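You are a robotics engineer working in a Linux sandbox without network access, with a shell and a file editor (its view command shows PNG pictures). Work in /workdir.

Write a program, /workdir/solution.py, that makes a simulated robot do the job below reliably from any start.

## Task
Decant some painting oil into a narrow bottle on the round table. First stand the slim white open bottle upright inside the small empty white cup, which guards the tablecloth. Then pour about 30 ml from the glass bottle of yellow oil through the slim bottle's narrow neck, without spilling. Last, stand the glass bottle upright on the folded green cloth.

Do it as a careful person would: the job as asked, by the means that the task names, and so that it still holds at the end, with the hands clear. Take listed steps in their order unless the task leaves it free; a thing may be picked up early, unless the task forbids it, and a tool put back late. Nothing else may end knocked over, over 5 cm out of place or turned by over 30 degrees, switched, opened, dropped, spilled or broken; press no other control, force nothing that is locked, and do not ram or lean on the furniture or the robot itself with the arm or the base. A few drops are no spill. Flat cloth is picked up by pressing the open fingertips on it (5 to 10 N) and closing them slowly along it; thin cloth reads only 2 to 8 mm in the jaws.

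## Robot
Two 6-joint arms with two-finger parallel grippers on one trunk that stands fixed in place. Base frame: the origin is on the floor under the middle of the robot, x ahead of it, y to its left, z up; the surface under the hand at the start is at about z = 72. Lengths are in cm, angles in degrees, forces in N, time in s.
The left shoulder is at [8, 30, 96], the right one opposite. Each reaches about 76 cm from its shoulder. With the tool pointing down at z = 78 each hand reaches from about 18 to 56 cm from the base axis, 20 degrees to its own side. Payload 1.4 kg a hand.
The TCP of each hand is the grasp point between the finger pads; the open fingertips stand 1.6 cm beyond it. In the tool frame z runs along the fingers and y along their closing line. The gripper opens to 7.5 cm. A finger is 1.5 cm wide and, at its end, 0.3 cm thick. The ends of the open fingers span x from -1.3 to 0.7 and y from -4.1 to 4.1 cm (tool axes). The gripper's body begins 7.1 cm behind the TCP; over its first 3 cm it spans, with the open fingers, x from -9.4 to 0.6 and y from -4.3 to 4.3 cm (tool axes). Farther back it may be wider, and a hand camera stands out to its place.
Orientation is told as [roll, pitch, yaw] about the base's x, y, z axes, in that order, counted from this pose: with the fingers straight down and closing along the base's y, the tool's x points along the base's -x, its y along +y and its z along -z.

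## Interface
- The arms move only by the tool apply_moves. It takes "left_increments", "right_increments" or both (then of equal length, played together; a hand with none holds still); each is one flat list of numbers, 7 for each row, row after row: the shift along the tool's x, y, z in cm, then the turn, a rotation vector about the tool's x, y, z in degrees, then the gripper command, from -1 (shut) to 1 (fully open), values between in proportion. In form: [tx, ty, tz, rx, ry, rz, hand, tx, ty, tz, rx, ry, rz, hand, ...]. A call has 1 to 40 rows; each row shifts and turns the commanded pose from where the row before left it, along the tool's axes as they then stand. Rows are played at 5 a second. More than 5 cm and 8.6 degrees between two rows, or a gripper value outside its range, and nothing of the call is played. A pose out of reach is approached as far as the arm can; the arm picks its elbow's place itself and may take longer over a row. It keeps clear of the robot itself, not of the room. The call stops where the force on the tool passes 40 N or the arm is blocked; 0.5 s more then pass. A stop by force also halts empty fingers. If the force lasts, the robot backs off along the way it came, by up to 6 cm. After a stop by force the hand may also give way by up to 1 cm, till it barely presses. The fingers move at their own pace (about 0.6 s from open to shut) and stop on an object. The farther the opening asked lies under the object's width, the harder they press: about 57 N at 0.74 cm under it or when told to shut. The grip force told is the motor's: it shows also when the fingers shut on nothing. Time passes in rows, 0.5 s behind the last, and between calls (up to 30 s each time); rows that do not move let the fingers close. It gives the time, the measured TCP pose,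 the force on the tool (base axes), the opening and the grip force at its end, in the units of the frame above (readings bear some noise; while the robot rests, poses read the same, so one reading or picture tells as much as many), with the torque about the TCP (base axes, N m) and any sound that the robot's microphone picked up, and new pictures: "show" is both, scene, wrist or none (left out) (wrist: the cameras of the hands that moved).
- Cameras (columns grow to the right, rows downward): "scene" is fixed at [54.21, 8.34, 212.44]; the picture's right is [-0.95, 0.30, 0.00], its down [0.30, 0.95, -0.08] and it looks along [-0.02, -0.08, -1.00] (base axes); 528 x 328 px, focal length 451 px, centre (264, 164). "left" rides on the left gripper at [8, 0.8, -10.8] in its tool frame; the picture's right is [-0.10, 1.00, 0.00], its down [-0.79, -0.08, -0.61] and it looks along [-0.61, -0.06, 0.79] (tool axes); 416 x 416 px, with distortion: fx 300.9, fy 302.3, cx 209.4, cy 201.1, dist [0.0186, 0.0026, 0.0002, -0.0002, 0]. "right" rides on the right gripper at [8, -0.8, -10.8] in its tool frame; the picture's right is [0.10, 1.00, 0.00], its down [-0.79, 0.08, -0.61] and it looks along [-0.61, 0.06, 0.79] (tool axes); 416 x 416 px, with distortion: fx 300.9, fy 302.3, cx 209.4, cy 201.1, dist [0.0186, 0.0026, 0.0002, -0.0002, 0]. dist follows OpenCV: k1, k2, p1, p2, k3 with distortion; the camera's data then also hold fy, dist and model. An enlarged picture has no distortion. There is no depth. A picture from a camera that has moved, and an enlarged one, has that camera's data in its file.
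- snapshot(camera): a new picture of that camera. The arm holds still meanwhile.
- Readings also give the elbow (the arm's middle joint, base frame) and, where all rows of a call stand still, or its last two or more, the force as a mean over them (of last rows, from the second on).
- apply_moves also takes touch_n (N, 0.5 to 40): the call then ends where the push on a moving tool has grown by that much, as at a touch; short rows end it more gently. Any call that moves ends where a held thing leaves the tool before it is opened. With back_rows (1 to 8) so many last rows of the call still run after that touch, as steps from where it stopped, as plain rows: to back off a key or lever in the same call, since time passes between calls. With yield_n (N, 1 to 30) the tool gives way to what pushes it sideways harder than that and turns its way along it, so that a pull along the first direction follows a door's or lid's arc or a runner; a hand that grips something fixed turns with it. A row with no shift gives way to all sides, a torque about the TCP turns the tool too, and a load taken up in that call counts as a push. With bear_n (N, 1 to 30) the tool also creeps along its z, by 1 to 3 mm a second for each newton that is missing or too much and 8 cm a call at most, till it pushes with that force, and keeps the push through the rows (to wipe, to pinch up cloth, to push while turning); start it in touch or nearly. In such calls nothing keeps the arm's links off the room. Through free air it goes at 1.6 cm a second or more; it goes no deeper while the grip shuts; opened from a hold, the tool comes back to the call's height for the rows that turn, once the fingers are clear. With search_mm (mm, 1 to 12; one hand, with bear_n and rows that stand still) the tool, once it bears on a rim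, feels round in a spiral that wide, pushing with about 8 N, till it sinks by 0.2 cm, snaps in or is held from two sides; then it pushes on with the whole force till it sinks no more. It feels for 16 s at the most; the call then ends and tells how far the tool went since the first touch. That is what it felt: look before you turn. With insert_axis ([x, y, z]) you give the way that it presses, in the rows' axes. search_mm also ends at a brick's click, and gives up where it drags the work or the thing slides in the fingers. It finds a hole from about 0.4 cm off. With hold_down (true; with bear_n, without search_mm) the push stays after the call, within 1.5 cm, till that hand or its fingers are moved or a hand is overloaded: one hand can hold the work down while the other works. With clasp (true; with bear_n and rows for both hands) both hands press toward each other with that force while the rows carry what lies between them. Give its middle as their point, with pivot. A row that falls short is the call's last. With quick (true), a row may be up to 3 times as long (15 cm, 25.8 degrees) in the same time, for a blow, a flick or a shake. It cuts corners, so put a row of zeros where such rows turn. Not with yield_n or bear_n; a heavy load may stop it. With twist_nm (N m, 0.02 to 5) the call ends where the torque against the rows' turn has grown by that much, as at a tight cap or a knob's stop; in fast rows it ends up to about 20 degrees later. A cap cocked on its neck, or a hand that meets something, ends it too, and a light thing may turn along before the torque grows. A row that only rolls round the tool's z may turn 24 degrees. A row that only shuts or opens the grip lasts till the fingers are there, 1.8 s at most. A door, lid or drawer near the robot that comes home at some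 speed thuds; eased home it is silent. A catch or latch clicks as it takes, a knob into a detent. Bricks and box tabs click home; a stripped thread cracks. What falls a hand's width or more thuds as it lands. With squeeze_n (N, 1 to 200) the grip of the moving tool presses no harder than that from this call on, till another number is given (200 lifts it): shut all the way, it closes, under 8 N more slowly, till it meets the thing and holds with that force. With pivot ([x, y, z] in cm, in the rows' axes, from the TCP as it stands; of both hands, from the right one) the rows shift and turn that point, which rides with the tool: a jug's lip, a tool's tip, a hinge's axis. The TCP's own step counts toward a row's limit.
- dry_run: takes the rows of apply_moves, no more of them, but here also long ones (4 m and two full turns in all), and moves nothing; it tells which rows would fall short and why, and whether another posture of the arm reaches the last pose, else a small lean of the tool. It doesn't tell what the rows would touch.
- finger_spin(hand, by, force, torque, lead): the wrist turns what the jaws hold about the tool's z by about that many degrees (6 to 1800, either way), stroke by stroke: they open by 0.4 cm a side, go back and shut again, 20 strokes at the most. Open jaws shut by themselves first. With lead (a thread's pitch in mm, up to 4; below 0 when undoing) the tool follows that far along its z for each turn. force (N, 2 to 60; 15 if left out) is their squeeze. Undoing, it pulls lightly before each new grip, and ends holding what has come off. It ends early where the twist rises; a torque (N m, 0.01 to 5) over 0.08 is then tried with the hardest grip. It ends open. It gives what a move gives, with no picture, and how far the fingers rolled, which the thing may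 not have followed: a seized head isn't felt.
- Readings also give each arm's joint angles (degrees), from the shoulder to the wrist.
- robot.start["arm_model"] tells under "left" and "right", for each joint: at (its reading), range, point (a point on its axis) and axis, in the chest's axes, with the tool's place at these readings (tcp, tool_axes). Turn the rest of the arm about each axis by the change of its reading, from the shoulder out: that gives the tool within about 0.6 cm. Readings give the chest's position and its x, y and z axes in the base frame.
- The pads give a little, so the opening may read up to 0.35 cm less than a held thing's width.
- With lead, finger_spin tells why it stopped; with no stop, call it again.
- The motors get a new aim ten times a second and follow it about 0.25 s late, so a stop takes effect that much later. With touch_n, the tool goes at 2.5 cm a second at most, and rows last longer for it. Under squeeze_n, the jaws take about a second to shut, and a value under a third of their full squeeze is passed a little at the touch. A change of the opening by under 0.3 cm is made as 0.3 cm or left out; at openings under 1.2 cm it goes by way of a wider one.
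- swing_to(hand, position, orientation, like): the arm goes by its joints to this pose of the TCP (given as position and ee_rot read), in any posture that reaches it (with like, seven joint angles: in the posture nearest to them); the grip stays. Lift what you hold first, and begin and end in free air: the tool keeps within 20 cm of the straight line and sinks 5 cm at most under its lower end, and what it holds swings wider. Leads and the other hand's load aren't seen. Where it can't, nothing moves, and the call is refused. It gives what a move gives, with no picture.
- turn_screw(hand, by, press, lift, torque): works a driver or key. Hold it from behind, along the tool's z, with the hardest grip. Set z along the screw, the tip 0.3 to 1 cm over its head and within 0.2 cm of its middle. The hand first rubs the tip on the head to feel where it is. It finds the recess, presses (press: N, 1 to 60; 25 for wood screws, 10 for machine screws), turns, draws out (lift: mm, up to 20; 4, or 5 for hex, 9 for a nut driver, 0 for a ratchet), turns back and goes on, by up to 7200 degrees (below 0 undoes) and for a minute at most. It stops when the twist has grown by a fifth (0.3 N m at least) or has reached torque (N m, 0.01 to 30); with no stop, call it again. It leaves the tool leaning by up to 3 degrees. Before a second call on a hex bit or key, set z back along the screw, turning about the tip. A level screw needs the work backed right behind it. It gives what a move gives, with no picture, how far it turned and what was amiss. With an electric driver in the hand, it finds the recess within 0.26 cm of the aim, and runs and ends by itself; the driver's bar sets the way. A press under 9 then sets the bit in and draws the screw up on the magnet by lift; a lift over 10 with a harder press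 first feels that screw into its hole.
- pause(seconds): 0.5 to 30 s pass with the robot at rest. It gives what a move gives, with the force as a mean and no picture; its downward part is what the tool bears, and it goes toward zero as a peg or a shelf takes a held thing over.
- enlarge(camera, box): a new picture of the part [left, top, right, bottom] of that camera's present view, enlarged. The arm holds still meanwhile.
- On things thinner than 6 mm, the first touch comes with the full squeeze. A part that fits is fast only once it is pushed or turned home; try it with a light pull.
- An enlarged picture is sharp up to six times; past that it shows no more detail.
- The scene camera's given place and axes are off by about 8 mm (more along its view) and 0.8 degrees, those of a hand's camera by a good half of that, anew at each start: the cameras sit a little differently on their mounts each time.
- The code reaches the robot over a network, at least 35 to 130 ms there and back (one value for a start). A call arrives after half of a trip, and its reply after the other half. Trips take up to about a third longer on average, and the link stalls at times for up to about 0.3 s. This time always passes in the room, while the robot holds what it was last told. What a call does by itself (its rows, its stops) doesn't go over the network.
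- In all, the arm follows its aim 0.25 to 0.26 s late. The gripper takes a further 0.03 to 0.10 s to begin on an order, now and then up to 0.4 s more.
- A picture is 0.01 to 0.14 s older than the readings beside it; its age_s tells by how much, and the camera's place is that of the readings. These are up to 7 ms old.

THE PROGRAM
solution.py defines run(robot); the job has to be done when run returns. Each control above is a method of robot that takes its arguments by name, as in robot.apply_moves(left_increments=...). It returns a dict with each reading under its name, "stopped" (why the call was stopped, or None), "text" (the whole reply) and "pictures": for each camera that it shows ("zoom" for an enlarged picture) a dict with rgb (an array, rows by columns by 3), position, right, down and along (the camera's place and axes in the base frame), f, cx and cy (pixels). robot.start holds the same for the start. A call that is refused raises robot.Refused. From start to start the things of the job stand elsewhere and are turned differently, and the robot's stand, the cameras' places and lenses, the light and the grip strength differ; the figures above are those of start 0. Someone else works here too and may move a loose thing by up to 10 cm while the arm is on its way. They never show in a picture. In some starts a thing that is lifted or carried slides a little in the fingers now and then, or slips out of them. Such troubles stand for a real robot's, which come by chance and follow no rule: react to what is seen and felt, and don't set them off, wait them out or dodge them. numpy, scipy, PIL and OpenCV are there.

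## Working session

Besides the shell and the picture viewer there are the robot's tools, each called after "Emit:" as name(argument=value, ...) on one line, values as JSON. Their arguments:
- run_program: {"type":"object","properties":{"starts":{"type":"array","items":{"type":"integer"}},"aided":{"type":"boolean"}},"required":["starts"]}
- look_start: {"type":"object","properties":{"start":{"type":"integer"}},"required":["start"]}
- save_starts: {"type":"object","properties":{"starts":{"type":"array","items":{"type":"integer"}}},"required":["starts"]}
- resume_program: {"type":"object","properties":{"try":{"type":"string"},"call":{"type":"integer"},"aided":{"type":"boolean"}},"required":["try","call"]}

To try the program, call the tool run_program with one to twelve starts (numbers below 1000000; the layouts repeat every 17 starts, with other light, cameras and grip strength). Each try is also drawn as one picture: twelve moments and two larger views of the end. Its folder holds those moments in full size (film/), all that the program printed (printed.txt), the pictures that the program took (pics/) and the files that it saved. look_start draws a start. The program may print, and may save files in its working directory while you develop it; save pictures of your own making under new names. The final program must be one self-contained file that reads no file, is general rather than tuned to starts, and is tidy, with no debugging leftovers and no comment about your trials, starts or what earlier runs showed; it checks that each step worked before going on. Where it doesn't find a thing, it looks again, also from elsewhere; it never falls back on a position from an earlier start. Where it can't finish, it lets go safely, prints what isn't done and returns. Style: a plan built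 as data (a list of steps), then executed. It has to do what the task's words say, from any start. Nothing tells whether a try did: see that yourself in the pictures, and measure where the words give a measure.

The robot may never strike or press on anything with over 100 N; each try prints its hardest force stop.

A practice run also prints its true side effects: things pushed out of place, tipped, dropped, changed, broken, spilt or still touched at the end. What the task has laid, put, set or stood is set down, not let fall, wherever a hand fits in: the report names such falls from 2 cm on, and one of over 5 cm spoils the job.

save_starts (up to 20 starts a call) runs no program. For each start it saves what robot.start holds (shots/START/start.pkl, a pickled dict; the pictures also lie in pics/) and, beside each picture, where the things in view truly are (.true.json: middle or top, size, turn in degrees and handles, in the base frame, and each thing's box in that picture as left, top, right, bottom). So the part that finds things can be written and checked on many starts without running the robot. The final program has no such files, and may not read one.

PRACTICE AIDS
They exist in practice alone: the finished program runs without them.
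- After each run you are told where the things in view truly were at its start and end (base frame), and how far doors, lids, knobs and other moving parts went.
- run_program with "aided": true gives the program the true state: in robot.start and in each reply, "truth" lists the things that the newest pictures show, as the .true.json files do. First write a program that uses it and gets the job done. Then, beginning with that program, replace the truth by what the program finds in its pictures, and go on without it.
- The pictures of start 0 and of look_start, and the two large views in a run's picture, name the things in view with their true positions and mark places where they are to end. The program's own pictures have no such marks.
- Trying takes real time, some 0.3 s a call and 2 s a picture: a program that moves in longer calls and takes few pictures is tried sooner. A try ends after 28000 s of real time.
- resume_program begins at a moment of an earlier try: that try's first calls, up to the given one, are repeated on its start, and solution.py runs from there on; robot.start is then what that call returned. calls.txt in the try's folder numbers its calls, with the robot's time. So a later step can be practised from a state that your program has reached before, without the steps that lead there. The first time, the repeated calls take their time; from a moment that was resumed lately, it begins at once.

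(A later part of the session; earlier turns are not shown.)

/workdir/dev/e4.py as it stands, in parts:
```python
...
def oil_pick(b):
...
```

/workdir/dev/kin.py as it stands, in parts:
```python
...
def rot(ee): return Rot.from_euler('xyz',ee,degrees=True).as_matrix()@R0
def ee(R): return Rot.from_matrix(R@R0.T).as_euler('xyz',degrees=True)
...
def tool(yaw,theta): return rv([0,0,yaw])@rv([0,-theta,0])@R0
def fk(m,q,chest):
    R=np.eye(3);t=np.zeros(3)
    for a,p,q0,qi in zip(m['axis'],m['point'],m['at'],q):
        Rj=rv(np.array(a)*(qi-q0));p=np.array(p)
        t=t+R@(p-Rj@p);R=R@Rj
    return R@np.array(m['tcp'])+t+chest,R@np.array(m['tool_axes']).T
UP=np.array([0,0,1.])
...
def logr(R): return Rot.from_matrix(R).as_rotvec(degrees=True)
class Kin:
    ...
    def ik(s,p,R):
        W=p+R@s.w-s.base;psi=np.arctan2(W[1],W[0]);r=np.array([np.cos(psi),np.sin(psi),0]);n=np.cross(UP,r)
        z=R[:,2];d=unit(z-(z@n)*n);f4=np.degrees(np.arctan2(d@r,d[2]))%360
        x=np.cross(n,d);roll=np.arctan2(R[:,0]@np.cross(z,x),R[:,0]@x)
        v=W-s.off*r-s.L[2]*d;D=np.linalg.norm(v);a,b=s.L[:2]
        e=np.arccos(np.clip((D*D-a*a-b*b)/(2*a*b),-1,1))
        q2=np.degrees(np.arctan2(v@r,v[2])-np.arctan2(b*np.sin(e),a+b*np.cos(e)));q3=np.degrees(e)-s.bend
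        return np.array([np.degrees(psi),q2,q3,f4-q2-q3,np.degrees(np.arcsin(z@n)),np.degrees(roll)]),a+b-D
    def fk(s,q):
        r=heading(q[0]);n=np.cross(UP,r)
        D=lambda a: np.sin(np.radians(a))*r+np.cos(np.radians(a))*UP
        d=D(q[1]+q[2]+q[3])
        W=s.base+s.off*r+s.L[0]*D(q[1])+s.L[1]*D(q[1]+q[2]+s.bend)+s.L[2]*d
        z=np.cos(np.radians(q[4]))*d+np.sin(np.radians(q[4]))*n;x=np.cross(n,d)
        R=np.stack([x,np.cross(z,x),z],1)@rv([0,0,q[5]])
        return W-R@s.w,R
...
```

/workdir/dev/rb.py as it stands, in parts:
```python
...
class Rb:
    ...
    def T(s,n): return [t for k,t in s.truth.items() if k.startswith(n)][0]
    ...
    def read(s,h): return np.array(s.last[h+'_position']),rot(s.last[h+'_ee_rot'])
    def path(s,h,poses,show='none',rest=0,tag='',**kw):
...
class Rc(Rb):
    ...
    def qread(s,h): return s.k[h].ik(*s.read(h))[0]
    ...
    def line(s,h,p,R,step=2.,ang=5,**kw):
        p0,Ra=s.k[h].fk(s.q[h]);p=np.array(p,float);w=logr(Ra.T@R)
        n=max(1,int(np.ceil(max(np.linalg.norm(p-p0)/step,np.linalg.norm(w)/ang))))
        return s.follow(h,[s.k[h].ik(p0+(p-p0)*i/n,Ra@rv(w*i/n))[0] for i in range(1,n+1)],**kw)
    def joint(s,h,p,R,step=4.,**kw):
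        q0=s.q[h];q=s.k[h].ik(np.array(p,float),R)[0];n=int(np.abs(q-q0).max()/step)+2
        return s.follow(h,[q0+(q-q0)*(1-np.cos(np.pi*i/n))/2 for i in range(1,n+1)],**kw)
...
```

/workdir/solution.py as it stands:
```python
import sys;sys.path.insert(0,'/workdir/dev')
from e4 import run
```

View /workdir/dev/m.png

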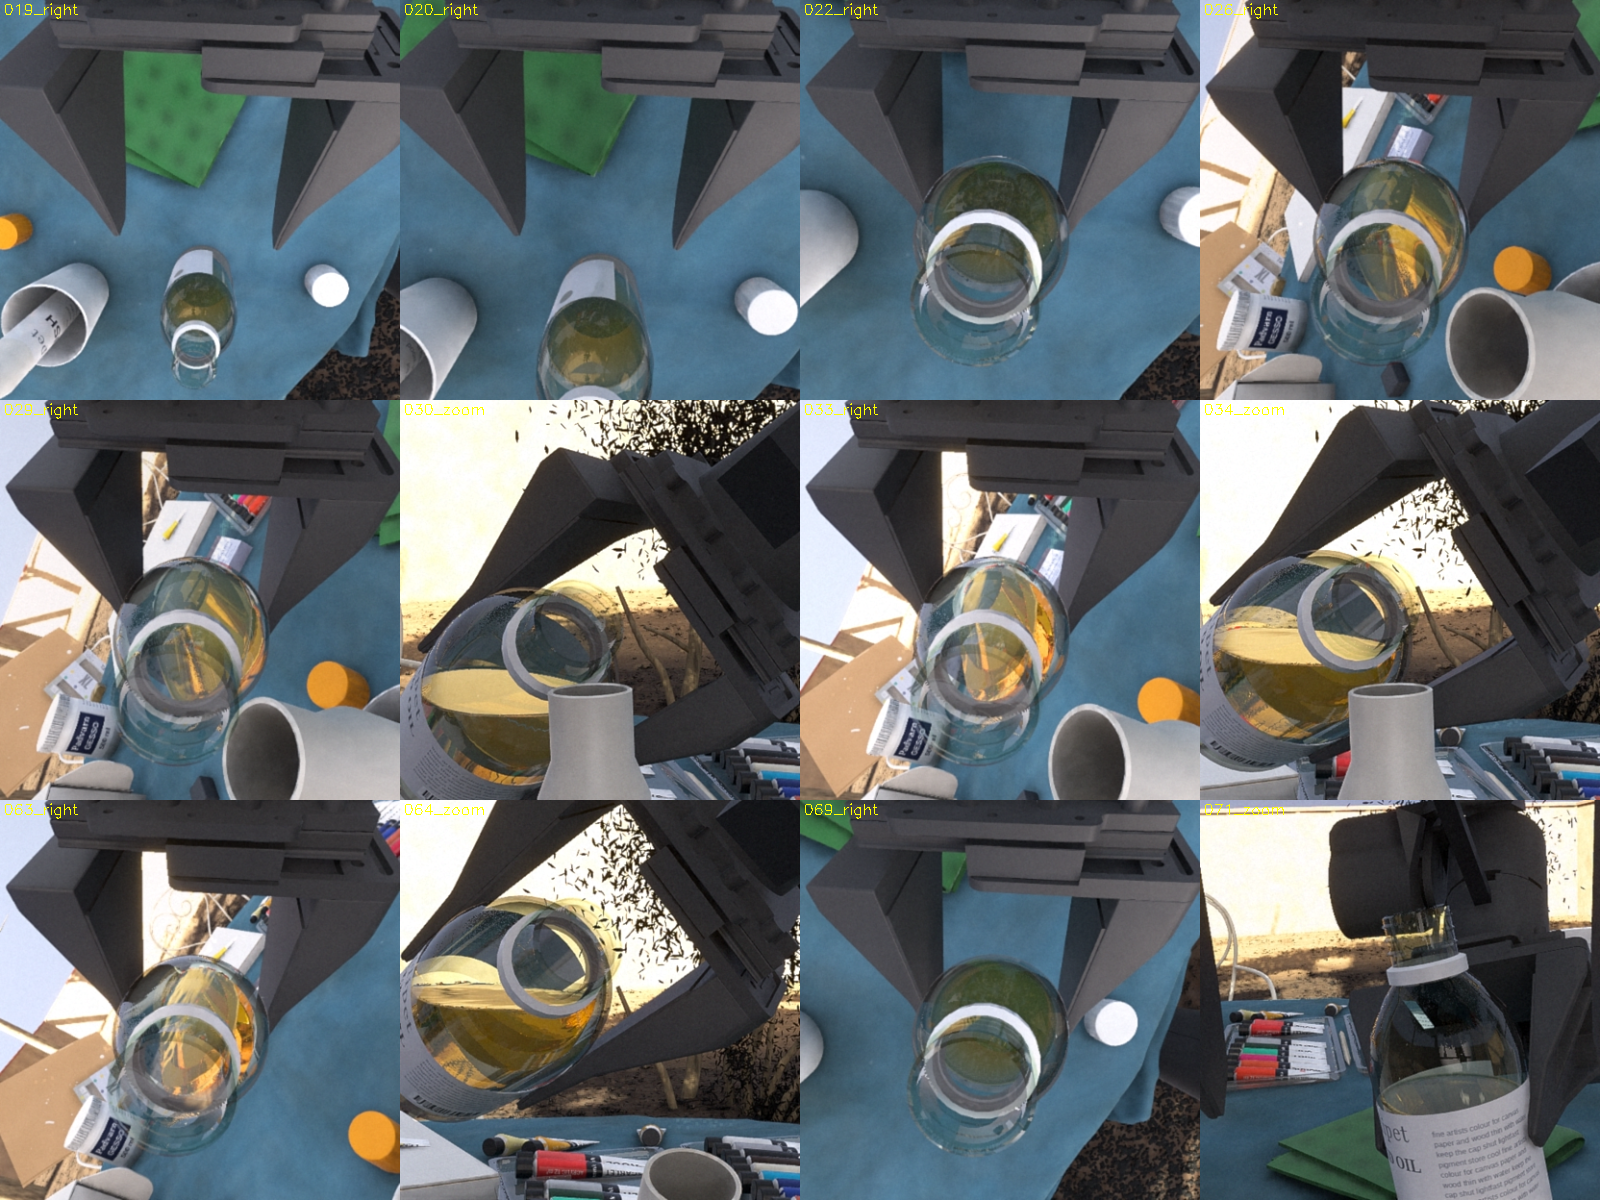

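```bash
cd /workdir; python3 -c "
import pickle,sys
sys.path.insert(0,'dev')
from kin import *
np.set_printoptions(suppress=True,precision=2,linewidth=200)
L=pickle.load(open('runs/005_start15/log.pkl','rb'));pc=None;pr=None
for i,r in enumerate(L):
    if 17<=i<=37 and 'clock' in r:
        p,R=r['cmd']['right'];pm=np.array(r['right_position']);Rm=rot(r['right_ee_rot'])
        if pc is not None: print(i,r['tag'],r['clock'],'gap',p-pm,'%.2f'%np.linalg.norm(p-pm),'ang %.1f'%np.linalg.norm(logr(Rm.T@R)),'cmd step',p-pc,'moved',pm-pr,r.get('sg'))
        pc=p;pr=pm
"
```

```text
18 grip 41.2 gap [-0.26 -0.01 -0.86] 0.90 ang 0.9 cmd step [0. 0. 0.] moved [-0.02  0.05  0.06] None
19 lift 43.2 gap [0.62 0.37 3.12] 3.20 ang 3.9 cmd step [ 1.03  0.24 10.53] moved [ 0.16 -0.15  6.55] [-1. -1. -1.  1. -1.  1.]
20  46.6 gap [1.09 0.8  2.93] 3.23 ang 5.5 cmd step [12.03 -0.7   3.61] moved [11.56 -1.12  3.8 ] [ 1.  1.  1. -1. -1. -1.]
21  48.8 gap [1.2  0.91 3.57] 3.87 ang 6.2 cmd step [ 6.18  2.81 -1.  ] moved [ 6.07  2.69 -1.64] [ 1.  1. -1. -1. -1. -1.]
22 62 49.6 gap [0.86 0.77 4.7 ] 4.84 ang 7.1 cmd step [-0.14 -0.27  1.35] moved [ 0.2  -0.13  0.22] [ 1. -1.  1. -1. -1. -1.]
24 66 50.9 gap [1.   0.78 5.27] 5.42 ang 7.4 cmd step [ 0.02 -0.17  0.73] moved [-0.12 -0.18  0.16] [ 1. -1.  1. -1. -1. -1.]
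26 70 52.1 gap [0.99 0.72 5.41] 5.55 ang 7.8 cmd step [ 0.08 -0.09  0.91] moved [ 0.1  -0.03  0.77] [ 1. -1.  1. -1. -1. -1.]
28 72 53.0 gap [0.92 0.65 5.24] 5.36 ang 7.6 cmd step [-0.01 -0.05  0.52] moved [0.05 0.02 0.69] [ 1. -1.  1. -1. -1. -1.]
30 74 54.1 gap [0.92 0.6  5.45] 5.56 ang 7.7 cmd step [ 0.01 -0.05  0.35] moved [0.01 0.   0.14] [ 1. -1.  1. -1. -1. -1.]
33 75 55.0 gap [1.08 0.39 5.43] 5.55 ang 7.8 cmd step [ 0.24 -0.59  0.25] moved [ 0.08 -0.38  0.26] [-1. -1.  1. -1. -1. -1.]
35 76 56.5 gap [1.78 1.19 8.25] 8.52 ang 12.7 cmd step [-0.02  0.66  1.03] moved [-0.72 -0.13 -1.79] [ 1. -1. -1. -1. -1. -1.]
37 77 57.6 gap [2.22 1.49 9.54] 9.91 ang 14.2 cmd step [0.12 0.09 0.49] moved [-0.33 -0.21 -0.8 ] [ 1. -1. -1.  1. -1. -1.]
```

```bash
cd /workdir; cat > dev/e5.py <<'E'
from rb import *
def run(robot):
    b=Rc(robot);b.quiet=True
    for h,p,R,d in (('right',[42,-22],tool(10,0),-UP),('left',[57,22],tool(-8,10),-UP),('left',[57,22],tool(-8,50),-UP),('left',[57,22],tool(-8,50),None)):
        b.g[h]=-1
        b.line(h,[*p,84],R);b.line(h,[*p,74],R)
        c=b.cmd[h][0].copy();R=b.cmd[h][1]
        for i in range(22):
            t0=b.last['clock']
            if d is not None: c=c+d*0.5
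            elif i<5: c=c-0.5*UP
            else:
                q=b.k[h].ik(c,R)[0]+[0,0,0,1.0,0,0];c,R=b.k[h].fk(q)
            r=b.path(h,[(c,R)])
            pm,Rm=b.read(h)
            if i>6: print(i,'dt %.1f'%(r['clock']-t0),'gap %.2f'%np.linalg.norm(c-pm),'ang %.1f'%np.linalg.norm(logr(Rm.T@R)),(b.k[h].ik(c,R)[0]-b.qread(h)).round(1),r[h+'_ft_force'],(r['stopped'] or '')[:200])
            if r['stopped']: b.cmd[h]=b.read(h);break
        b.q[h]=b.qread(h);b.line(h,[*p,86],R)
E
sed -i 's/from e4/from e5/' solution.py
```

```text
(no output)
```

Emit:
run_program(starts=[14], aided=true)

```text
start 14: the program ran to its end; ended at 78 s after 81 calls; force stops 5, the hardest at 40 N; side effects: none; picture: runs/006_start14/film.png
truly, at the start (base frame, cm): empty varnish bottle middle [68.5, 8.4, 79.5], turned -133.0 degrees; mixing cup top [58.1, 8.1, 72.4], turned 110.0 degrees; linseed oil bottle middle [51.1, -1.1, 79.1], turned 55.0 degrees; folded cleaning cloth middle [60.5, -15.1, 73.0], turned 147.0 degrees; water tub middle [57.4, -48.4, 78.2], turned -153.0 degrees; white bottle cap middle [41.0, -5.7, 73.1], turned -135.0 degrees; mixing cup middle [58.1, 8.1, 75.5], turned 110.0 degrees; paint tube middle [72.3, -37.9, 72.7], turned 130.0 degrees; paint tube middle [73.9, -39.7, 72.7], turned 130.0 degrees; tube cap middle [75.9, -34.9, 73.1], turned 130.0 degrees; paint tube middle [75.4, -41.4, 72.7], turned 130.0 degrees; narrow white paintbrush middle [79.8, 21.7, 79.2], turned -157.0 degrees; paint tube middle [76.8, -43.4, 72.7], turned 130.0 degrees; red brush pot middle [80.9, 23.2, 77.0], turned -135.0 degrees; wide orange flat paintbrush middle [83.1, 28.8, 83.9], turned -107.0 degrees; paint tube middle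 [78.5, -45.0, 72.7], turned 130.0 degrees
truly, at the end (base frame, cm): empty varnish bottle middle [68.5, 8.4, 79.5], turned -133.0 degrees; mixing cup top [58.1, 8.1, 72.4], turned 110.0 degrees; linseed oil bottle middle [51.1, -1.1, 79.1], turned 55.0 degrees; folded cleaning cloth middle [60.5, -15.1, 73.0], turned 147.0 degrees; mixing cup middle [58.1, 8.1, 75.5], turned 110.0 degrees; white bottle cap middle [41.0, -5.7, 73.1], turned -135.0 degrees; narrow white paintbrush middle [79.8, 21.7, 79.2], turned -157.0 degrees; red brush pot middle [80.9, 23.2, 77.0], turned -135.0 degrees; wide white paintbrush middle [82.8, 21.8, 79.3], turned -138.0 degrees; wide orange flat paintbrush middle [83.1, 28.8, 83.9], turned -107.0 degrees; small dark flat paintbrush middle [84.1, 26.6, 81.7], turned -114.0 degrees; black round paintbrush middle [84.7, 19.1, 84.4], turned -153.0 degrees; dark flat paintbrush middle [84.6, 27.4, 83.5], turned -115.0 degrees; fine round paintbrush middle [85.0, 20.2, 83.2], turned -130.0 degrees; medium flat paintbrush middle [84.9, 25.5, 82.1], turned -99.0 degrees; brown round paintbrush middle [85.4, 20.5, 82.8], turned -130.0 degrees
 15.0] 
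9 dt 0.8 gap 5.20 ang 3.5 [ 0.2  5.   1.4 -9.9 -0.1  0.3] [-9.1, 1.7, 15.9] 
10 dt 0.8 gap 5.64 ang 3.5 [  0.1   5.6   1.2 -10.4  -0.1   0.3] [-10.9, 1.4, 19.2] 
11 dt 0.8 gap 6.08 ang 3.6 [  0.1   6.    1.5 -11.1  -0.1   0.3] [-8.2, 1.1, 18.7] 
12 dt 0.8 gap 6.48 ang 3.7 [  0.2   6.2   2.1 -12.   -0.1   0.3] [-9.8, 1.7, 20.5] 
13 dt 0.8 gap 6.92 ang 3.8 [  0.2   6.6   2.3 -12.7  -0.1   0.3] [-9.0, 1.3, 22.1] 
14 dt 0.8 gap 7.39 ang 3.8 [  0.1   7.2   2.3 -13.2  -0.1   0.3] [-8.6, 0.3, 22.8] 
15 dt 0.7 gap 7.85 ang 3.9 [  0.1   7.5   2.6 -14.   -0.1   0.4] [-8.3, 0.6, 24.4] 
16 dt 0.8 gap 8.29 ang 3.9 [  0.2   8.1   2.4 -14.4  -0.1   0.4] [-8.0, 0.9, 25.4] 
17 dt 0.8 gap 8.70 ang 4.0 [  0.1   8.5   2.6 -15.1  -0.1   0.3] [-7.9, 0.0, 27.2] 
18 dt 0.8 gap 9.16 ang 4.0 [  0.2   8.9   2.9 -15.8  -0.1   0.3] [-5.9, 0.6, 29.0] 
19 dt 0.8 gap 9.64 ang 4.0 [  0.1   9.2   3.5 -16.6  -0.1   0.3] [-7.0, 0.3, 30.2] 
20 dt 0.8 gap 10.04 ang 4.0 [  0.1   9.7   3.4 -17.    0.    0.3] [-6.1, 1.1, 31.1] 
21 dt 0.8 gap 10.50 ang 4.0 [  0.1  10.3   3.  -17.4   0.    0.3] [-5.9, 1.5, 32.4] 
7 dt 0.9 gap 6.83 ang 7.6 [ 0.2  4.3  3.1  0.2 -0.2  0.1] [0.8, -0.1, 1.3] stopped in row 1 (left hand): the force on the tool passed its limit at 40 N (the readings are from after the stop); the commanded pose is now the measured one
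7 dt 0.8 gap 4.54 ang 2.5 [-0.2  6.7 -1.  -3.2  0.2 -0.3] [-9.2, 1.0, 14.6] 
8 dt 0.8 gap 4.85 ang 3.5 [-0.3  6.7 -1.1 -2.1  0.4 -0.4] [-6.1, 1.5, 13.4] 
9 dt 0.8 gap 5.19 ang 4.4 [-0.4  6.8 -1.  -1.3  0.3 -0.3] [-6.5, 1.4, 11.3] 
10 dt 0.7 gap 5.52 ang 5.2 [-0.3  6.7 -0.8 -0.7  0.3 -0.3] [-7.6, 0.9, 13.2] 
11 dt 0.8 gap 5.87 ang 5.9 [-0.3  6.8 -0.5 -0.3  0.3 -0.3] [-5.0, 0.6, 11.5] 
12 dt 0.8 gap 6.20 ang 6.7 [-0.4  6.7 -0.4  0.3  0.5 -0.3] [-7.0, 0.2, 12.7] 
13 dt 0.8 gap 6.55 ang 7.5 [-0.3  6.7 -0.2  1.   0.4 -0.4] [-5.3, 1.3, 12.1] 
14 dt 0.8 gap 6.88 ang 8.5 [-0.3  6.7 -0.2  2.1  0.5 -0.3] [-3.8, 0.6, 12.0] 
15 dt 0.8 gap 7.24 ang 9.4 [-0.3  6.7 -0.2  2.9  0.4 -0.3] [-4.2, -0.1, 11.7] 
16 dt 0.8 gap 7.61 ang 10.1 [-0.3  6.7  0.1  3.3  0.4 -0.3] [-2.9, 1.0, 10.3] 
17 dt 0.8 gap 7.98 ang 11.1 [-0.5  6.7  0.1  4.3  0.5 -0.3] [0.2, 0.7, 8.0] 
18 dt 0.8 gap 8.35 ang 11.9 [-0.3  6.7  0.2  4.9  0.4 -0.3] [-0.8, 0.4, 8.9] 
19 dt 0.7 gap 8.62 ang 12.4 [-0.3  6.6  0.7  5.2  0.4 -0.3] [-1.6, 0.6, 10.0] 
20 dt 0.8 gap 8.98 ang 13.2 [-0.4  6.7  0.7  5.8  0.4 -0.2] [1.5, -0.7, 8.3] 
21 dt 0.8 gap 9.34 ang 14.1 [-0.3  6.5  0.9  6.6  0.3 -0.2] [2.8, -0.2, 7.4]
```

```bash
cd /workdir; cat runs/006_start14/printed.txt | cut -c1-170 | head -45
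```

```text
7 dt 0.8 gap 4.00 ang 0.3 [-0.1  5.3  1.  -6.3 -0.3 -0.3] [-5.2, 0.0, 20.8] 
8 dt 0.8 gap 4.47 ang 0.4 [-0.1  5.9  1.1 -7.2 -0.3 -0.3] [-5.7, 0.0, 22.7] 
9 dt 0.8 gap 4.95 ang 0.6 [-0.1  6.4  1.4 -8.4 -0.3 -0.3] [-5.7, -0.8, 25.1] 
10 dt 0.8 gap 5.42 ang 0.8 [-0.1  7.   1.6 -9.3 -0.3 -0.3] [-5.5, 0.3, 27.2] 
11 dt 0.8 gap 5.89 ang 1.1 [ -0.1   7.5   1.9 -10.4  -0.3  -0.3] [-5.4, 0.3, 30.4] 
12 dt 0.7 gap 6.37 ang 1.4 [ -0.1   8.1   2.1 -11.4  -0.3  -0.3] [-4.2, -0.4, 31.6] 
13 dt 0.8 gap 6.54 ang 2.0 [ -0.2   8.2   2.2 -12.4  -0.3  -0.3] [-6.0, -1.7, 33.1] 
14 dt 0.8 gap 7.01 ang 2.2 [ -0.1   8.8   2.2 -13.2  -0.3  -0.3] [-6.2, -0.8, 35.3] 
15 dt 0.8 gap 7.49 ang 2.4 [ -0.1   9.5   2.2 -14.1  -0.3  -0.3] [-5.7, 0.3, 38.1] 
16 dt 0.9 gap 8.77 ang 4.8 [ -0.2  10.8   2.3 -17.9  -0.4  -0.3] [-1.8, -0.4, 5.1] stopped in row 1 (right hand): the force on the tool passed its limit at 40 N (the read
7 dt 0.8 gap 4.35 ang 3.4 [ 0.2  4.2  1.  -8.6 -0.1  0.3] [-8.8, 0.8, 13.6] 
8 dt 0.7 gap 4.77 ang 3.4 [ 0.2  4.8  0.9 -9.  -0.1  0.3] [-12.0, 1.3, 15.0] 
9 dt 0.8 gap 5.20 ang 3.5 [ 0.2  5.   1.4 -9.9 -0.1  0.3] [-9.1, 1.7, 15.9] 
10 dt 0.8 gap 5.64 ang 3.5 [  0.1   5.6   1.2 -10.4  -0.1   0.3] [-10.9, 1.4, 19.2] 
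11 dt 0.8 gap 6.08 ang 3.6 [  0.1   6.    1.5 -11.1  -0.1   0.3] [-8.2, 1.1, 18.7] 
12 dt 0.8 gap 6.48 ang 3.7 [  0.2   6.2   2.1 -12.   -0.1   0.3] [-9.8, 1.7, 20.5] 
13 dt 0.8 gap 6.92 ang 3.8 [  0.2   6.6   2.3 -12.7  -0.1   0.3] [-9.0, 1.3, 22.1] 
14 dt 0.8 gap 7.39 ang 3.8 [  0.1   7.2   2.3 -13.2  -0.1   0.3] [-8.6, 0.3, 22.8] 
15 dt 0.7 gap 7.85 ang 3.9 [  0.1   7.5   2.6 -14.   -0.1   0.4] [-8.3, 0.6, 24.4] 
16 dt 0.8 gap 8.29 ang 3.9 [  0.2   8.1   2.4 -14.4  -0.1   0.4] [-8.0, 0.9, 25.4] 
17 dt 0.8 gap 8.70 ang 4.0 [  0.1   8.5   2.6 -15.1  -0.1   0.3] [-7.9, 0.0, 27.2] 
18 dt 0.8 gap 9.16 ang 4.0 [  0.2   8.9   2.9 -15.8  -0.1   0.3] [-5.9, 0.6, 29.0] 
19 dt 0.8 gap 9.64 ang 4.0 [  0.1   9.2   3.5 -16.6  -0.1   0.3] [-7.0, 0.3, 30.2] 
20 dt 0.8 gap 10.04 ang 4.0 [  0.1   9.7   3.4 -17.    0.    0.3] [-6.1, 1.1, 31.1] 
21 dt 0.8 gap 10.50 ang 4.0 [  0.1  10.3   3.  -17.4   0.    0.3] [-5.9, 1.5, 32.4] 
7 dt 0.9 gap 6.83 ang 7.6 [ 0.2  4.3  3.1  0.2 -0.2  0.1] [0.8, -0.1, 1.3] stopped in row 1 (left hand): the force on the tool passed its limit at 40 N (the readings are 
7 dt 0.8 gap 4.54 ang 2.5 [-0.2  6.7 -1.  -3.2  0.2 -0.3] [-9.2, 1.0, 14.6] 
8 dt 0.8 gap 4.85 ang 3.5 [-0.3  6.7 -1.1 -2.1  0.4 -0.4] [-6.1, 1.5, 13.4] 
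9 dt 0.8 gap 5.19 ang 4.4 [-0.4  6.8 -1.  -1.3  0.3 -0.3] [-6.5, 1.4, 11.3] 
10 dt 0.7 gap 5.52 ang 5.2 [-0.3  6.7 -0.8 -0.7  0.3 -0.3] [-7.6, 0.9, 13.2] 
11 dt 0.8 gap 5.87 ang 5.9 [-0.3  6.8 -0.5 -0.3  0.3 -0.3] [-5.0, 0.6, 11.5] 
12 dt 0.8 gap 6.20 ang 6.7 [-0.4  6.7 -0.4  0.3  0.5 -0.3] [-7.0, 0.2, 12.7] 
13 dt 0.8 gap 6.55 ang 7.5 [-0.3  6.7 -0.2  1.   0.4 -0.4] [-5.3, 1.3, 12.1] 
14 dt 0.8 gap 6.88 ang 8.5 [-0.3  6.7 -0.2  2.1  0.5 -0.3] [-3.8, 0.6, 12.0] 
15 dt 0.8 gap 7.24 ang 9.4 [-0.3  6.7 -0.2  2.9  0.4 -0.3] [-4.2, -0.1, 11.7] 
16 dt 0.8 gap 7.61 ang 10.1 [-0.3  6.7  0.1  3.3  0.4 -0.3] [-2.9, 1.0, 10.3] 
17 dt 0.8 gap 7.98 ang 11.1 [-0.5  6.7  0.1  4.3  0.5 -0.3] [0.2, 0.7, 8.0] 
18 dt 0.8 gap 8.35 ang 11.9 [-0.3  6.7  0.2  4.9  0.4 -0.3] [-0.8, 0.4, 8.9] 
19 dt 0.7 gap 8.62 ang 12.4 [-0.3  6.6  0.7  5.2  0.4 -0.3] [-1.6, 0.6, 10.0] 
20 dt 0.8 gap 8.98 ang 13.2 [-0.4  6.7  0.7  5.8  0.4 -0.2] [1.5, -0.7, 8.3] 
21 dt 0.8 gap 9.34 ang 14.1 [-0.3  6.5  0.9  6.6  0.3 -0.2] [2.8, -0.2, 7.4] 
```

```bash
cd /workdir; cat > dev/e5.py <<'E'
from rb import *
def run(robot):
    b=Rc(robot);b.quiet=True
    h='left';p=[57,22];R0_=tool(-8,10);b.g[h]=-1
    b.line(h,[*p,84],R0_)
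    for n,s,pre,rest in ((1,0.8,0,0),(1,1.0,0,0),(1,1.2,0,0),(1,1.5,0,0),(1,2,0,0),(1,3,0,0),(4,0.4,0,0),(6,0.5,0,0),(12,0.4,0,0),(1,0.8,8,0),(1,1.2,8,0),(1,1.6,8,0),(4,0.4,8,0),(8,0.4,8,0),(1,0.8,8,5)):
        b.line(h,[*p,74],R0_)
        c=b.cmd[h][0].copy();R=b.cmd[h][1]
        for i in range(4+pre):
            c=c-0.5*UP;b.path(h,[(c,R)])
        t0=b.last['clock'];p0=b.read(h)[0]
        r=b.path(h,[(c-s*(i+1)*UP,R) for i in range(n)],rest=rest)
        print(n,s,pre,'dt %.1f'%(r['clock']-t0),'moved',b.read(h)[0]-p0,r[h+'_ft_force'],(r['stopped'] or '')[:200])
        if r['stopped']: b.cmd[h]=b.read(h)
        b.q[h]=b.qread(h);b.line(h,[*p,78],R0_)
E
```

```text
(no output)
```

Emit:
run_program(starts=[14], aided=true)

```text
start 14: the program ran to its end; ended at 148 s after 154 calls; force stops 0; side effects: none; picture: runs/007_start14/film.png
truly, at the start (base frame, cm): empty varnish bottle middle [68.5, 8.4, 79.5], turned -133.0 degrees; mixing cup top [58.1, 8.1, 72.4], turned 110.0 degrees; linseed oil bottle middle [51.1, -1.1, 79.1], turned 55.0 degrees; folded cleaning cloth middle [60.5, -15.1, 73.0], turned 147.0 degrees; water tub middle [57.4, -48.4, 78.2], turned -153.0 degrees; white bottle cap middle [41.0, -5.7, 73.1], turned -135.0 degrees; mixing cup middle [58.1, 8.1, 75.5], turned 110.0 degrees; paint tube middle [72.3, -37.9, 72.7], turned 130.0 degrees; paint tube middle [73.9, -39.7, 72.7], turned 130.0 degrees; tube cap middle [75.9, -34.9, 73.1], turned 130.0 degrees; paint tube middle [75.4, -41.4, 72.7], turned 130.0 degrees; narrow white paintbrush middle [79.8, 21.7, 79.2], turned -157.0 degrees; paint tube middle [76.8, -43.4, 72.7], turned 130.0 degrees; red brush pot middle [80.9, 23.2, 77.0], turned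 -135.0 degrees; wide orange flat paintbrush middle [83.1, 28.8, 83.9], turned -107.0 degrees; paint tube middle [78.5, -45.0, 72.7], turned 130.0 degrees
truly, at the end (base frame, cm): empty varnish bottle middle [68.5, 8.4, 79.5], turned -133.0 degrees; mixing cup top [58.1, 8.1, 72.4], turned 110.0 degrees; linseed oil bottle middle [51.1, -1.1, 79.1], turned 55.0 degrees; folded cleaning cloth middle [60.5, -15.1, 73.0], turned 147.0 degrees; mixing cup middle [58.1, 8.1, 75.5], turned 110.0 degrees; narrow white paintbrush middle [79.8, 21.7, 79.2], turned -157.0 degrees; red brush pot middle [80.9, 23.2, 77.0], turned -135.0 degrees; wide white paintbrush middle [82.8, 21.8, 79.3], turned -138.0 degrees; water tub middle [57.4, -48.4, 78.2], turned -153.0 degrees; small dark flat paintbrush middle [84.1, 26.6, 81.7], turned -114.0 degrees; wide orange flat paintbrush middle [83.1, 28.8, 83.9], turned -107.0 degrees; white bottle cap middle [41.0, -5.7, 73.1], turned -135.0 degrees; black round paintbrush middle [84.7, 19.1, 84.4], turned -153.0 degrees; medium flat paintbrush middle [84.9, 25.5, 82.1], turned -99.0 degrees; fine round paintbrush middle [85.0, 20.2, 83.2], turned -130.0 degrees; dark flat paintbrush middle [84.6, 27.4, 83.5], turned -115.0 degrees
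1 0.8 0 dt 0.8 moved [ 0.01  0.01 -0.05] [-9.6, 0.8, 8.8] 
1 1.0 0 dt 0.7 moved [ 0.02  0.04 -0.08] [-9.3, 1.8, 10.1] 
1 1.2 0 dt 0.8 moved [ 0.   -0.07 -0.12] [-9.3, 1.6, 10.6] 
1 1.5 0 dt 0.8 moved [-0.01 -0.08 -0.14] [-11.3, 2.9, 11.9] 
1 2 0 dt 0.7 moved [ 0.05 -0.06 -0.18] [-7.3, 1.1, 13.2] 
1 3 0 dt 0.8 moved [ 0.11 -0.1  -0.25] [-5.7, 0.9, 15.7] 
4 0.4 0 dt 1.6 moved [ 0.09 -0.06 -0.2 ] [-11.7, 0.4, 12.3] 
6 0.5 0 dt 1.8 moved [ 0.01  0.01 -0.27] [-2.2, -0.3, 14.9] 
12 0.4 0 dt 3.0 moved [ 0.23 -0.16 -0.48] [-9.9, 1.0, 20.6] 
1 0.8 8 dt 0.8 moved [ 0.05  0.04 -0.09] [-7.7, 1.1, 20.7] 
1 1.2 8 dt 0.8 moved [ 0.08  0.03 -0.13] [-8.1, 0.9, 20.9] 
1 1.6 8 dt 0.8 moved [ 0.11 -0.05 -0.17] [-8.2, 2.2, 22.3] 
4 0.4 8 dt 1.4 moved [ 0.15 -0.01 -0.14] [-8.9, 2.3, 21.4] 
8 0.4 8 dt 2.2 moved [ 0.3  -0.07 -0.3 ] [-6.9, 1.0, 25.6] 
1 0.8 8 dt 1.7 moved [ 0.04 -0.03 -0.07] [-6.8, 1.9, 19.4]
```

```bash
cd /workdir; cat > dev/e6.py <<'E'
from rb import *
import e4
def run(robot):
    b=Rc(robot);h='right';k=b.k[h]
    g,Rg=e4.oil_pick(b);b.quiet=True
    def raw(c,tag,**kw):
        t0=b.last['clock'];p0=b.read(h)[0]
        r=b.path(h,[k.fk(x) for x in c],**kw);p,R=k.fk(c[-1]);pm,Rm=b.read(h)
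        print(tag,'dt %.1f'%(r['clock']-t0),'gap %.2f'%np.linalg.norm(p-pm),'ang %.1f'%np.linalg.norm(logr(Rm.T@R)),'mv %.2f'%np.linalg.norm(pm-p0),(c[-1]-b.qread(h)).round(1),r[h+'_ft_force'],(r['stopped'] or '')[:60])
        if r['stopped']: b.cmd[h]=b.read(h);b.q[h]=b.qread(h)
        return r['stopped']
    for q0 in ([10,62,58,-8,-5,108],[10,72,36,2,-5,108]):
        q0=np.array(q0,float)
        for step,n in(([0,-.3,-.3,-.3,0,0],8),([0,-.6,-.6,-.6,0,0],4),([0,-.1,-.1,-.1,0,0],14),([0,-.6,0,-.6,0,-.5],3)):
            b.q[h]=b.qread(h);b.joint(h,*k.fk(q0-[0,2,2,2,0,0]),step=3);b.joint(h,*k.fk(q0),step=3)
            if b.last['stopped']: print('stopped in approach');b.cmd[h]=b.read(h)
            c=k.ik(*b.cmd[h])[0];print(q0,step)
            if step[1]==-.1:
                c=c+[0,-1.2,-.8,-.8,0,0];n=8
            for i in range(n):
                c=c+step
                if raw([c],i): break
            else: raw([c],'rest',rest=6)
E
sed -i 's/from e5/from e6/' solution.py
```

```text
(no output)
```

Emit:
run_program(starts=[15], aided=true)

```text
start 15: the program ran to its end; ended at 73 s after 55 calls; force stops 0; side effects: oil bottle tipped; oil bottle is still touched; picture: runs/008_start15/film.png
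truly, at the start (base frame, cm): empty varnish bottle middle [65.5, 15.2, 79.5], turned -127.0 degrees; mixing cup top [61.4, 6.1, 72.4], turned 122.0 degrees; linseed oil bottle middle [49.5, 0.4, 79.1], turned 160.0 degrees; folded cleaning cloth middle [58.4, -16.3, 73.0], turned 169.0 degrees; water tub middle [53.9, -44.8, 78.2], turned -153.0 degrees; white bottle cap middle [37.5, -2.1, 73.1], turned -135.0 degrees; paint tube middle [68.8, -34.4, 72.7], turned 130.0 degrees; mixing cup middle [61.4, 6.1, 75.5], turned 122.0 degrees; paint tube middle [70.3, -36.1, 72.7], turned 130.0 degrees; tube cap middle [72.4, -31.4, 73.1], turned 130.0 degrees; paint tube middle [71.9, -37.9, 72.7], turned 130.0 degrees; narrow white paintbrush middle [76.3, 25.2, 79.2], turned -157.0 degrees; paint tube middle [73.2, -39.8, 72.7], turned 130.0 degrees; red brush pot middle [77.3, 26.7, 77.0], turned -135.0 degrees; wide orange flat paintbrush middle [79.6, 32.3, 83.9], turned -107.0 degrees; paint tube middle [75.0, -41.4, 72.7], turned 130.0 degrees
truly, at the end (base frame, cm): empty varnish bottle middle [65.5, 15.2, 79.5], turned -127.0 degrees; mixing cup top [61.4, 6.1, 72.4], turned 122.0 degrees; linseed oil bottle middle [80.6, -13.4, 95.4], turned 78.0 degrees; folded cleaning cloth middle [58.4, -16.3, 73.0], turned 169.0 degrees; tube cap middle [82.9, -21.7, 73.1], turned 131.0 degrees; charcoal box middle [88.2, -15.3, 73.0], turned -123.0 degrees; tube cap middle [84.3, -23.6, 73.1], turned 131.0 degrees; paint tube middle [79.4, -24.7, 72.7], turned 131.0 degrees; tube cap middle [86.0, -25.2, 73.1], turned 131.0 degrees; paint tube middle [80.8, -26.7, 72.7], turned 131.0 degrees; tube cap middle [87.5, -27.0, 73.1], turned 131.0 degrees; paint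 tube middle [82.5, -28.3, 72.7], turned 131.0 degrees; paint tube middle [84.0, -30.1, 72.7], turned 131.0 degrees; paint tube middle [85.6, -31.8, 72.7], turned 131.0 degrees; orange bottle cap middle [69.3, 1.4, 73.2], turned -135.0 degrees; clear tube tray middle [86.5, -32.5, 72.5], turned -139.0 degrees
ng 3.2 mv 0.10 [ 0.2 -1.  -2.9  0.7 -0.   0.3] [5.1, 0.7, -4.0] 
3 dt 0.7 gap 3.57 ang 3.5 mv 0.13 [ 0.2 -1.  -2.9  0.4 -0.1  0.2] [-8.1, -1.3, -4.3] 
4 dt 1.3 gap 6.54 ang 8.6 mv 2.72 [ 0.1 -1.8 -3.3 -3.5  0.1  0.6] [0.1, -0.4, -0.6] stopped in row 1 (right hand): the arm was blocked; the comm
[ 10.  62.  58.  -8.  -5. 108.] [0, -0.6, 0, -0.6, 0, -0.5]
0 dt 0.8 gap 7.95 ang 10.4 mv 0.10 [ 0.2 -2.  -4.4 -3.9  0.   0.9] [-4.9, -1.5, -1.5] 
1 dt 0.8 gap 9.14 ang 11.4 mv 0.26 [ 0.1 -2.6 -5.2 -3.6  0.1  0.6] [11.6, 1.8, -5.2] 
2 dt 0.8 gap 9.87 ang 12.0 mv 0.23 [ 0.1 -3.2 -5.2 -3.6  0.2  0.7] [6.7, 1.2, -2.8] 
rest dt 2.0 gap 9.78 ang 11.9 mv 0.09 [ 0.1 -3.1 -5.2 -3.5  0.2  0.8] [5.3, 0.8, -5.1] 
[ 10.  72.  36.   2.  -5. 108.] [0, -0.3, -0.3, -0.3, 0, 0]
0 dt 0.8 gap 8.30 ang 10.5 mv 0.07 [ 0.1  0.3 -9.4 -1.2  0.4  1.2] [10.1, 1.4, -3.0] 
1 dt 0.9 gap 8.85 ang 11.1 mv 0.28 [ 0.   0.1 -9.6 -1.5  0.1  1.3] [1.1, -0.9, -1.6] 
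2 dt 0.7 gap 9.46 ang 11.9 mv 0.15 [ 0.1 -0.2 -9.8 -1.7  0.1  1.3] [-5.6, -0.9, -3.4] 
3 dt 0.8 gap 9.47 ang 11.5 mv 0.77 [ 0.1 -0.4 -9.7 -1.2  0.1  1.3] [8.9, 1.3, -2.5] 
4 dt 1.3 gap 12.66 ang 16.9 mv 2.44 [  0.1  -1.3 -10.1  -5.3   0.1   1.7] [2.0, 0.2, -1.4] stopped in row 1 (right hand): the arm was blocked; the comm
[ 10.  72.  36.   2.  -5. 108.] [0, -0.6, -0.6, -0.6, 0, 0]
0 dt 0.8 gap 2.01 ang 2.4 mv 0.13 [ 0.2  1.6 -5.2  1.3  0.1  0.2] [-12.8, -1.9, -4.0] 
1 dt 0.8 gap 3.06 ang 3.3 mv 0.48 [ 0.2  0.9 -5.4  1.2  0.1  0.2] [-5.9, -0.5, -4.0] 
2 dt 0.8 gap 4.04 ang 4.1 mv 0.56 [ 0.1  0.3 -5.8  1.4  0.2  0.1] [16.0, 2.1, -4.3] 
3 dt 1.2 gap 7.77 ang 10.3 mv 2.21 [ 0.1 -0.4 -6.9 -2.9  0.2  0.6] [1.5, -0.1, -1.5] stopped in row 1 (right hand): the arm was blocked; the comm
[ 10.  72.  36.   2.  -5. 108.] [0, -0.1, -0.1, -0.1, 0, 0]
0 dt 0.8 gap 2.98 ang 2.9 mv 0.23 [ 0.  -0.9 -2.2  0.3  0.5  0.1] [10.9, 1.6, -5.1] 
1 dt 0.8 gap 3.18 ang 3.0 mv 0.13 [ 0.  -0.9 -2.6  0.5  0.1  0.1] [12.7, 1.8, -3.9] 
2 dt 1.3 gap 6.28 ang 8.3 mv 2.85 [ 0.1 -1.5 -3.5 -3.3  0.2  0.4] [2.7, 0.5, -0.8] stopped in row 1 (right hand): the arm was blocked; the comm
[ 10.  72.  36.   2.  -5. 108.] [0, -0.6, 0, -0.6, 0, -0.5]
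0 dt 0.8 gap 2.55 ang 2.6 mv 0.06 [ 0.2 -0.2 -2.9  0.5 -0.1 -0.2] [-4.7, -1.2, -3.8] 
1 dt 0.7 gap 3.13 ang 2.9 mv 0.41 [ 0.2 -0.8 -2.7  0.5 -0.  -0.2] [13.3, 2.4, -3.4] 
2 dt 1.0 gap 3.69 ang 3.5 mv 0.42 [ 0.2 -1.1 -2.9  0.5 -0.2  0. ] [20.1, 3.4, -4.8] 
rest dt 2.0 gap 3.63 ang 3.5 mv 0.08 [ 0.2 -0.9 -3.2  0.5 -0.2  0. ] [11.6, 2.0, -3.8]
```

```bash
cd /workdir; cat runs/008_start15/printed.txt | cut -c1-150 | sed -n 9,42p
```

```text
   TRUE lins [49.6, 0.6, 85.6] 160.0 1 [78.4, 92.8]
[ 10.  62.  58.  -8.  -5. 108.] [0, -0.3, -0.3, -0.3, 0, 0]
0 dt 0.7 gap 4.03 ang 6.3 mv 0.16 [ 0.1 -1.2 -0.8 -4.2  0.   0.5] [-3.4, -0.6, -2.6] 
1 dt 0.8 gap 4.90 ang 7.2 mv 0.11 [ 0.1 -1.6 -1.3 -4.2  0.1  0.5] [6.8, 0.9, -3.3] 
2 dt 0.8 gap 5.50 ang 7.7 mv 0.15 [ 0.1 -1.8 -1.8 -4.   0.1  0.5] [-2.4, -0.5, -3.3] 
3 dt 0.8 gap 5.89 ang 8.2 mv 0.36 [ 0.1 -2.  -1.8 -4.3 -0.1  0.5] [-5.0, -0.7, -4.2] 
4 dt 0.8 gap 6.33 ang 8.6 mv 0.33 [ 0.1 -2.3 -1.8 -4.3  0.1  0.7] [9.8, 1.2, -5.7] 
5 dt 1.3 gap 9.68 ang 14.0 mv 2.62 [ 0.2 -3.2 -2.7 -7.9  0.   1.1] [0.8, -0.3, -1.7] stopped in row 1 (right hand): the arm was blocked; the comm
[ 10.  62.  58.  -8.  -5. 108.] [0, -0.6, -0.6, -0.6, 0, 0]
0 dt 0.8 gap 1.99 ang 2.4 mv 0.18 [-0.  -1.  -0.3 -1.1  0.1  0.3] [-4.4, -1.6, -2.7] 
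1 dt 1.3 gap 5.99 ang 8.7 mv 2.50 [-0.  -2.3 -1.1 -5.3  0.2  0.6] [0.9, 0.9, -0.8] stopped in row 1 (right hand): the arm was blocked; the comm
[ 10.  62.  58.  -8.  -5. 108.] [0, -0.1, -0.1, -0.1, 0, 0]
0 dt 0.8 gap 3.00 ang 2.8 mv 0.17 [ 0.2 -0.8 -2.7  0.7  0.1  0.2] [14.8, 3.4, -4.2] 
1 dt 0.8 gap 3.29 ang 3.2 mv 0.13 [ 0.1 -1.  -2.7  0.5  0.3  0.2] [4.9, 1.5, -4.8] 
2 dt 0.8 gap 3.44 ang 3.2 mv 0.10 [ 0.2 -1.  -2.9  0.7 -0.   0.3] [5.1, 0.7, -4.0] 
3 dt 0.7 gap 3.57 ang 3.5 mv 0.13 [ 0.2 -1.  -2.9  0.4 -0.1  0.2] [-8.1, -1.3, -4.3] 
4 dt 1.3 gap 6.54 ang 8.6 mv 2.72 [ 0.1 -1.8 -3.3 -3.5  0.1  0.6] [0.1, -0.4, -0.6] stopped in row 1 (right hand): the arm was blocked; the comm
[ 10.  62.  58.  -8.  -5. 108.] [0, -0.6, 0, -0.6, 0, -0.5]
0 dt 0.8 gap 7.95 ang 10.4 mv 0.10 [ 0.2 -2.  -4.4 -3.9  0.   0.9] [-4.9, -1.5, -1.5] 
1 dt 0.8 gap 9.14 ang 11.4 mv 0.26 [ 0.1 -2.6 -5.2 -3.6  0.1  0.6] [11.6, 1.8, -5.2] 
2 dt 0.8 gap 9.87 ang 12.0 mv 0.23 [ 0.1 -3.2 -5.2 -3.6  0.2  0.7] [6.7, 1.2, -2.8] 
rest dt 2.0 gap 9.78 ang 11.9 mv 0.09 [ 0.1 -3.1 -5.2 -3.5  0.2  0.8] [5.3, 0.8, -5.1] 
[ 10.  72.  36.   2.  -5. 108.] [0, -0.3, -0.3, -0.3, 0, 0]
0 dt 0.8 gap 8.30 ang 10.5 mv 0.07 [ 0.1  0.3 -9.4 -1.2  0.4  1.2] [10.1, 1.4, -3.0] 
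1 dt 0.9 gap 8.85 ang 11.1 mv 0.28 [ 0.   0.1 -9.6 -1.5  0.1  1.3] [1.1, -0.9, -1.6] 
2 dt 0.7 gap 9.46 ang 11.9 mv 0.15 [ 0.1 -0.2 -9.8 -1.7  0.1  1.3] [-5.6, -0.9, -3.4] 
3 dt 0.8 gap 9.47 ang 11.5 mv 0.77 [ 0.1 -0.4 -9.7 -1.2  0.1  1.3] [8.9, 1.3, -2.5] 
4 dt 1.3 gap 12.66 ang 16.9 mv 2.44 [  0.1  -1.3 -10.1  -5.3   0.1   1.7] [2.0, 0.2, -1.4] stopped in row 1 (right hand): the arm was blocked; the com
[ 10.  72.  36.   2.  -5. 108.] [0, -0.6, -0.6, -0.6, 0, 0]
0 dt 0.8 gap 2.01 ang 2.4 mv 0.13 [ 0.2  1.6 -5.2  1.3  0.1  0.2] [-12.8, -1.9, -4.0] 
1 dt 0.8 gap 3.06 ang 3.3 mv 0.48 [ 0.2  0.9 -5.4  1.2  0.1  0.2] [-5.9, -0.5, -4.0] 
2 dt 0.8 gap 4.04 ang 4.1 mv 0.56 [ 0.1  0.3 -5.8  1.4  0.2  0.1] [16.0, 2.1, -4.3] 
3 dt 1.2 gap 7.77 ang 10.3 mv 2.21 [ 0.1 -0.4 -6.9 -2.9  0.2  0.6] [1.5, -0.1, -1.5] stopped in row 1 (right hand): the arm was blocked; the comm
[ 10.  72.  36.   2.  -5. 108.] [0, -0.1, -0.1, -0.1, 0, 0]
```

```bash
cd /workdir
cat > dev/e6.py <<'E'
from rb import *
import e4
def run(robot):
    b=Rc(robot);h='right';k=b.k[h]
    g,Rg=e4.oil_pick(b);b.quiet=True
    def raw(c,tag,**kw):
        t0=b.last['clock'];p0=b.read(h)[0]
        r=b.path(h,[k.fk(x) for x in c],**kw);p,R=k.fk(c[-1]);pm,Rm=b.read(h)
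        print(tag,'dt %.1f'%(r['clock']-t0),'gap %.2f'%np.linalg.norm(p-pm),'ang %.1f'%np.linalg.norm(logr(Rm.T@R)),'mv %.2f'%np.linalg.norm(pm-p0),(c[-1]-b.qread(h)).round(1),(r['stopped'] or '')[:40])
        return r['stopped']
    def reset(q0):
        if b.last['stopped']:
            p,R=k.fk(b.qread(h)-[0,3,3,7,0,0]);b.last=robot.swing_to(hand=h,position=[float(x) for x in p],orientation=[float(x) for x in ee(R)]);b.cmd[h]=(p,R)
        b.q[h]=b.qread(h);b.joint(h,*k.fk(q0-[0,2,2,2,0,0]),step=3);b.joint(h,*k.fk(q0),step=3)
        if b.last['stopped']: print('stopped in approach')
        return k.ik(*b.cmd[h])[0]
    U=np.array([0,-1,-1,-1,0,0.])
    q0=np.array([10,72,36,2,-5,108.])
    c=reset(q0);raw([c+1.5*U,c+3*U],'a')
    c=reset(q0);raw([c+1.5*U,c+3*U,c+3*U,c+2*U],'b relax')
    c=reset(q0);raw([c+1.5*U,c+3*U,c+3*U,c+3*U,c+3*U,c+2*U],'b2 relax')
    c=reset(q0);raw([c+(1.2+.15*i)*U for i in range(20)]+[c+3*U],'c slow')
    c=reset(q0);raw([c+(1.2+.5*i)*U for i in range(10)]+[c+4.7*U],'d medium')
    for q0,V in((q0,[0,-1,0,-1,0,0]),(q0,[0,-1,-1,0,0,0]),(np.array([10,25,105,-22,-5,108.]),U),(q0,U)):
        c=reset(q0);V=np.array(V);c=c+V;print(q0,V)
        for i in range(7):
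            c=c+.25*V
            if raw([c],i): break
E
```

```text
(no output)
```

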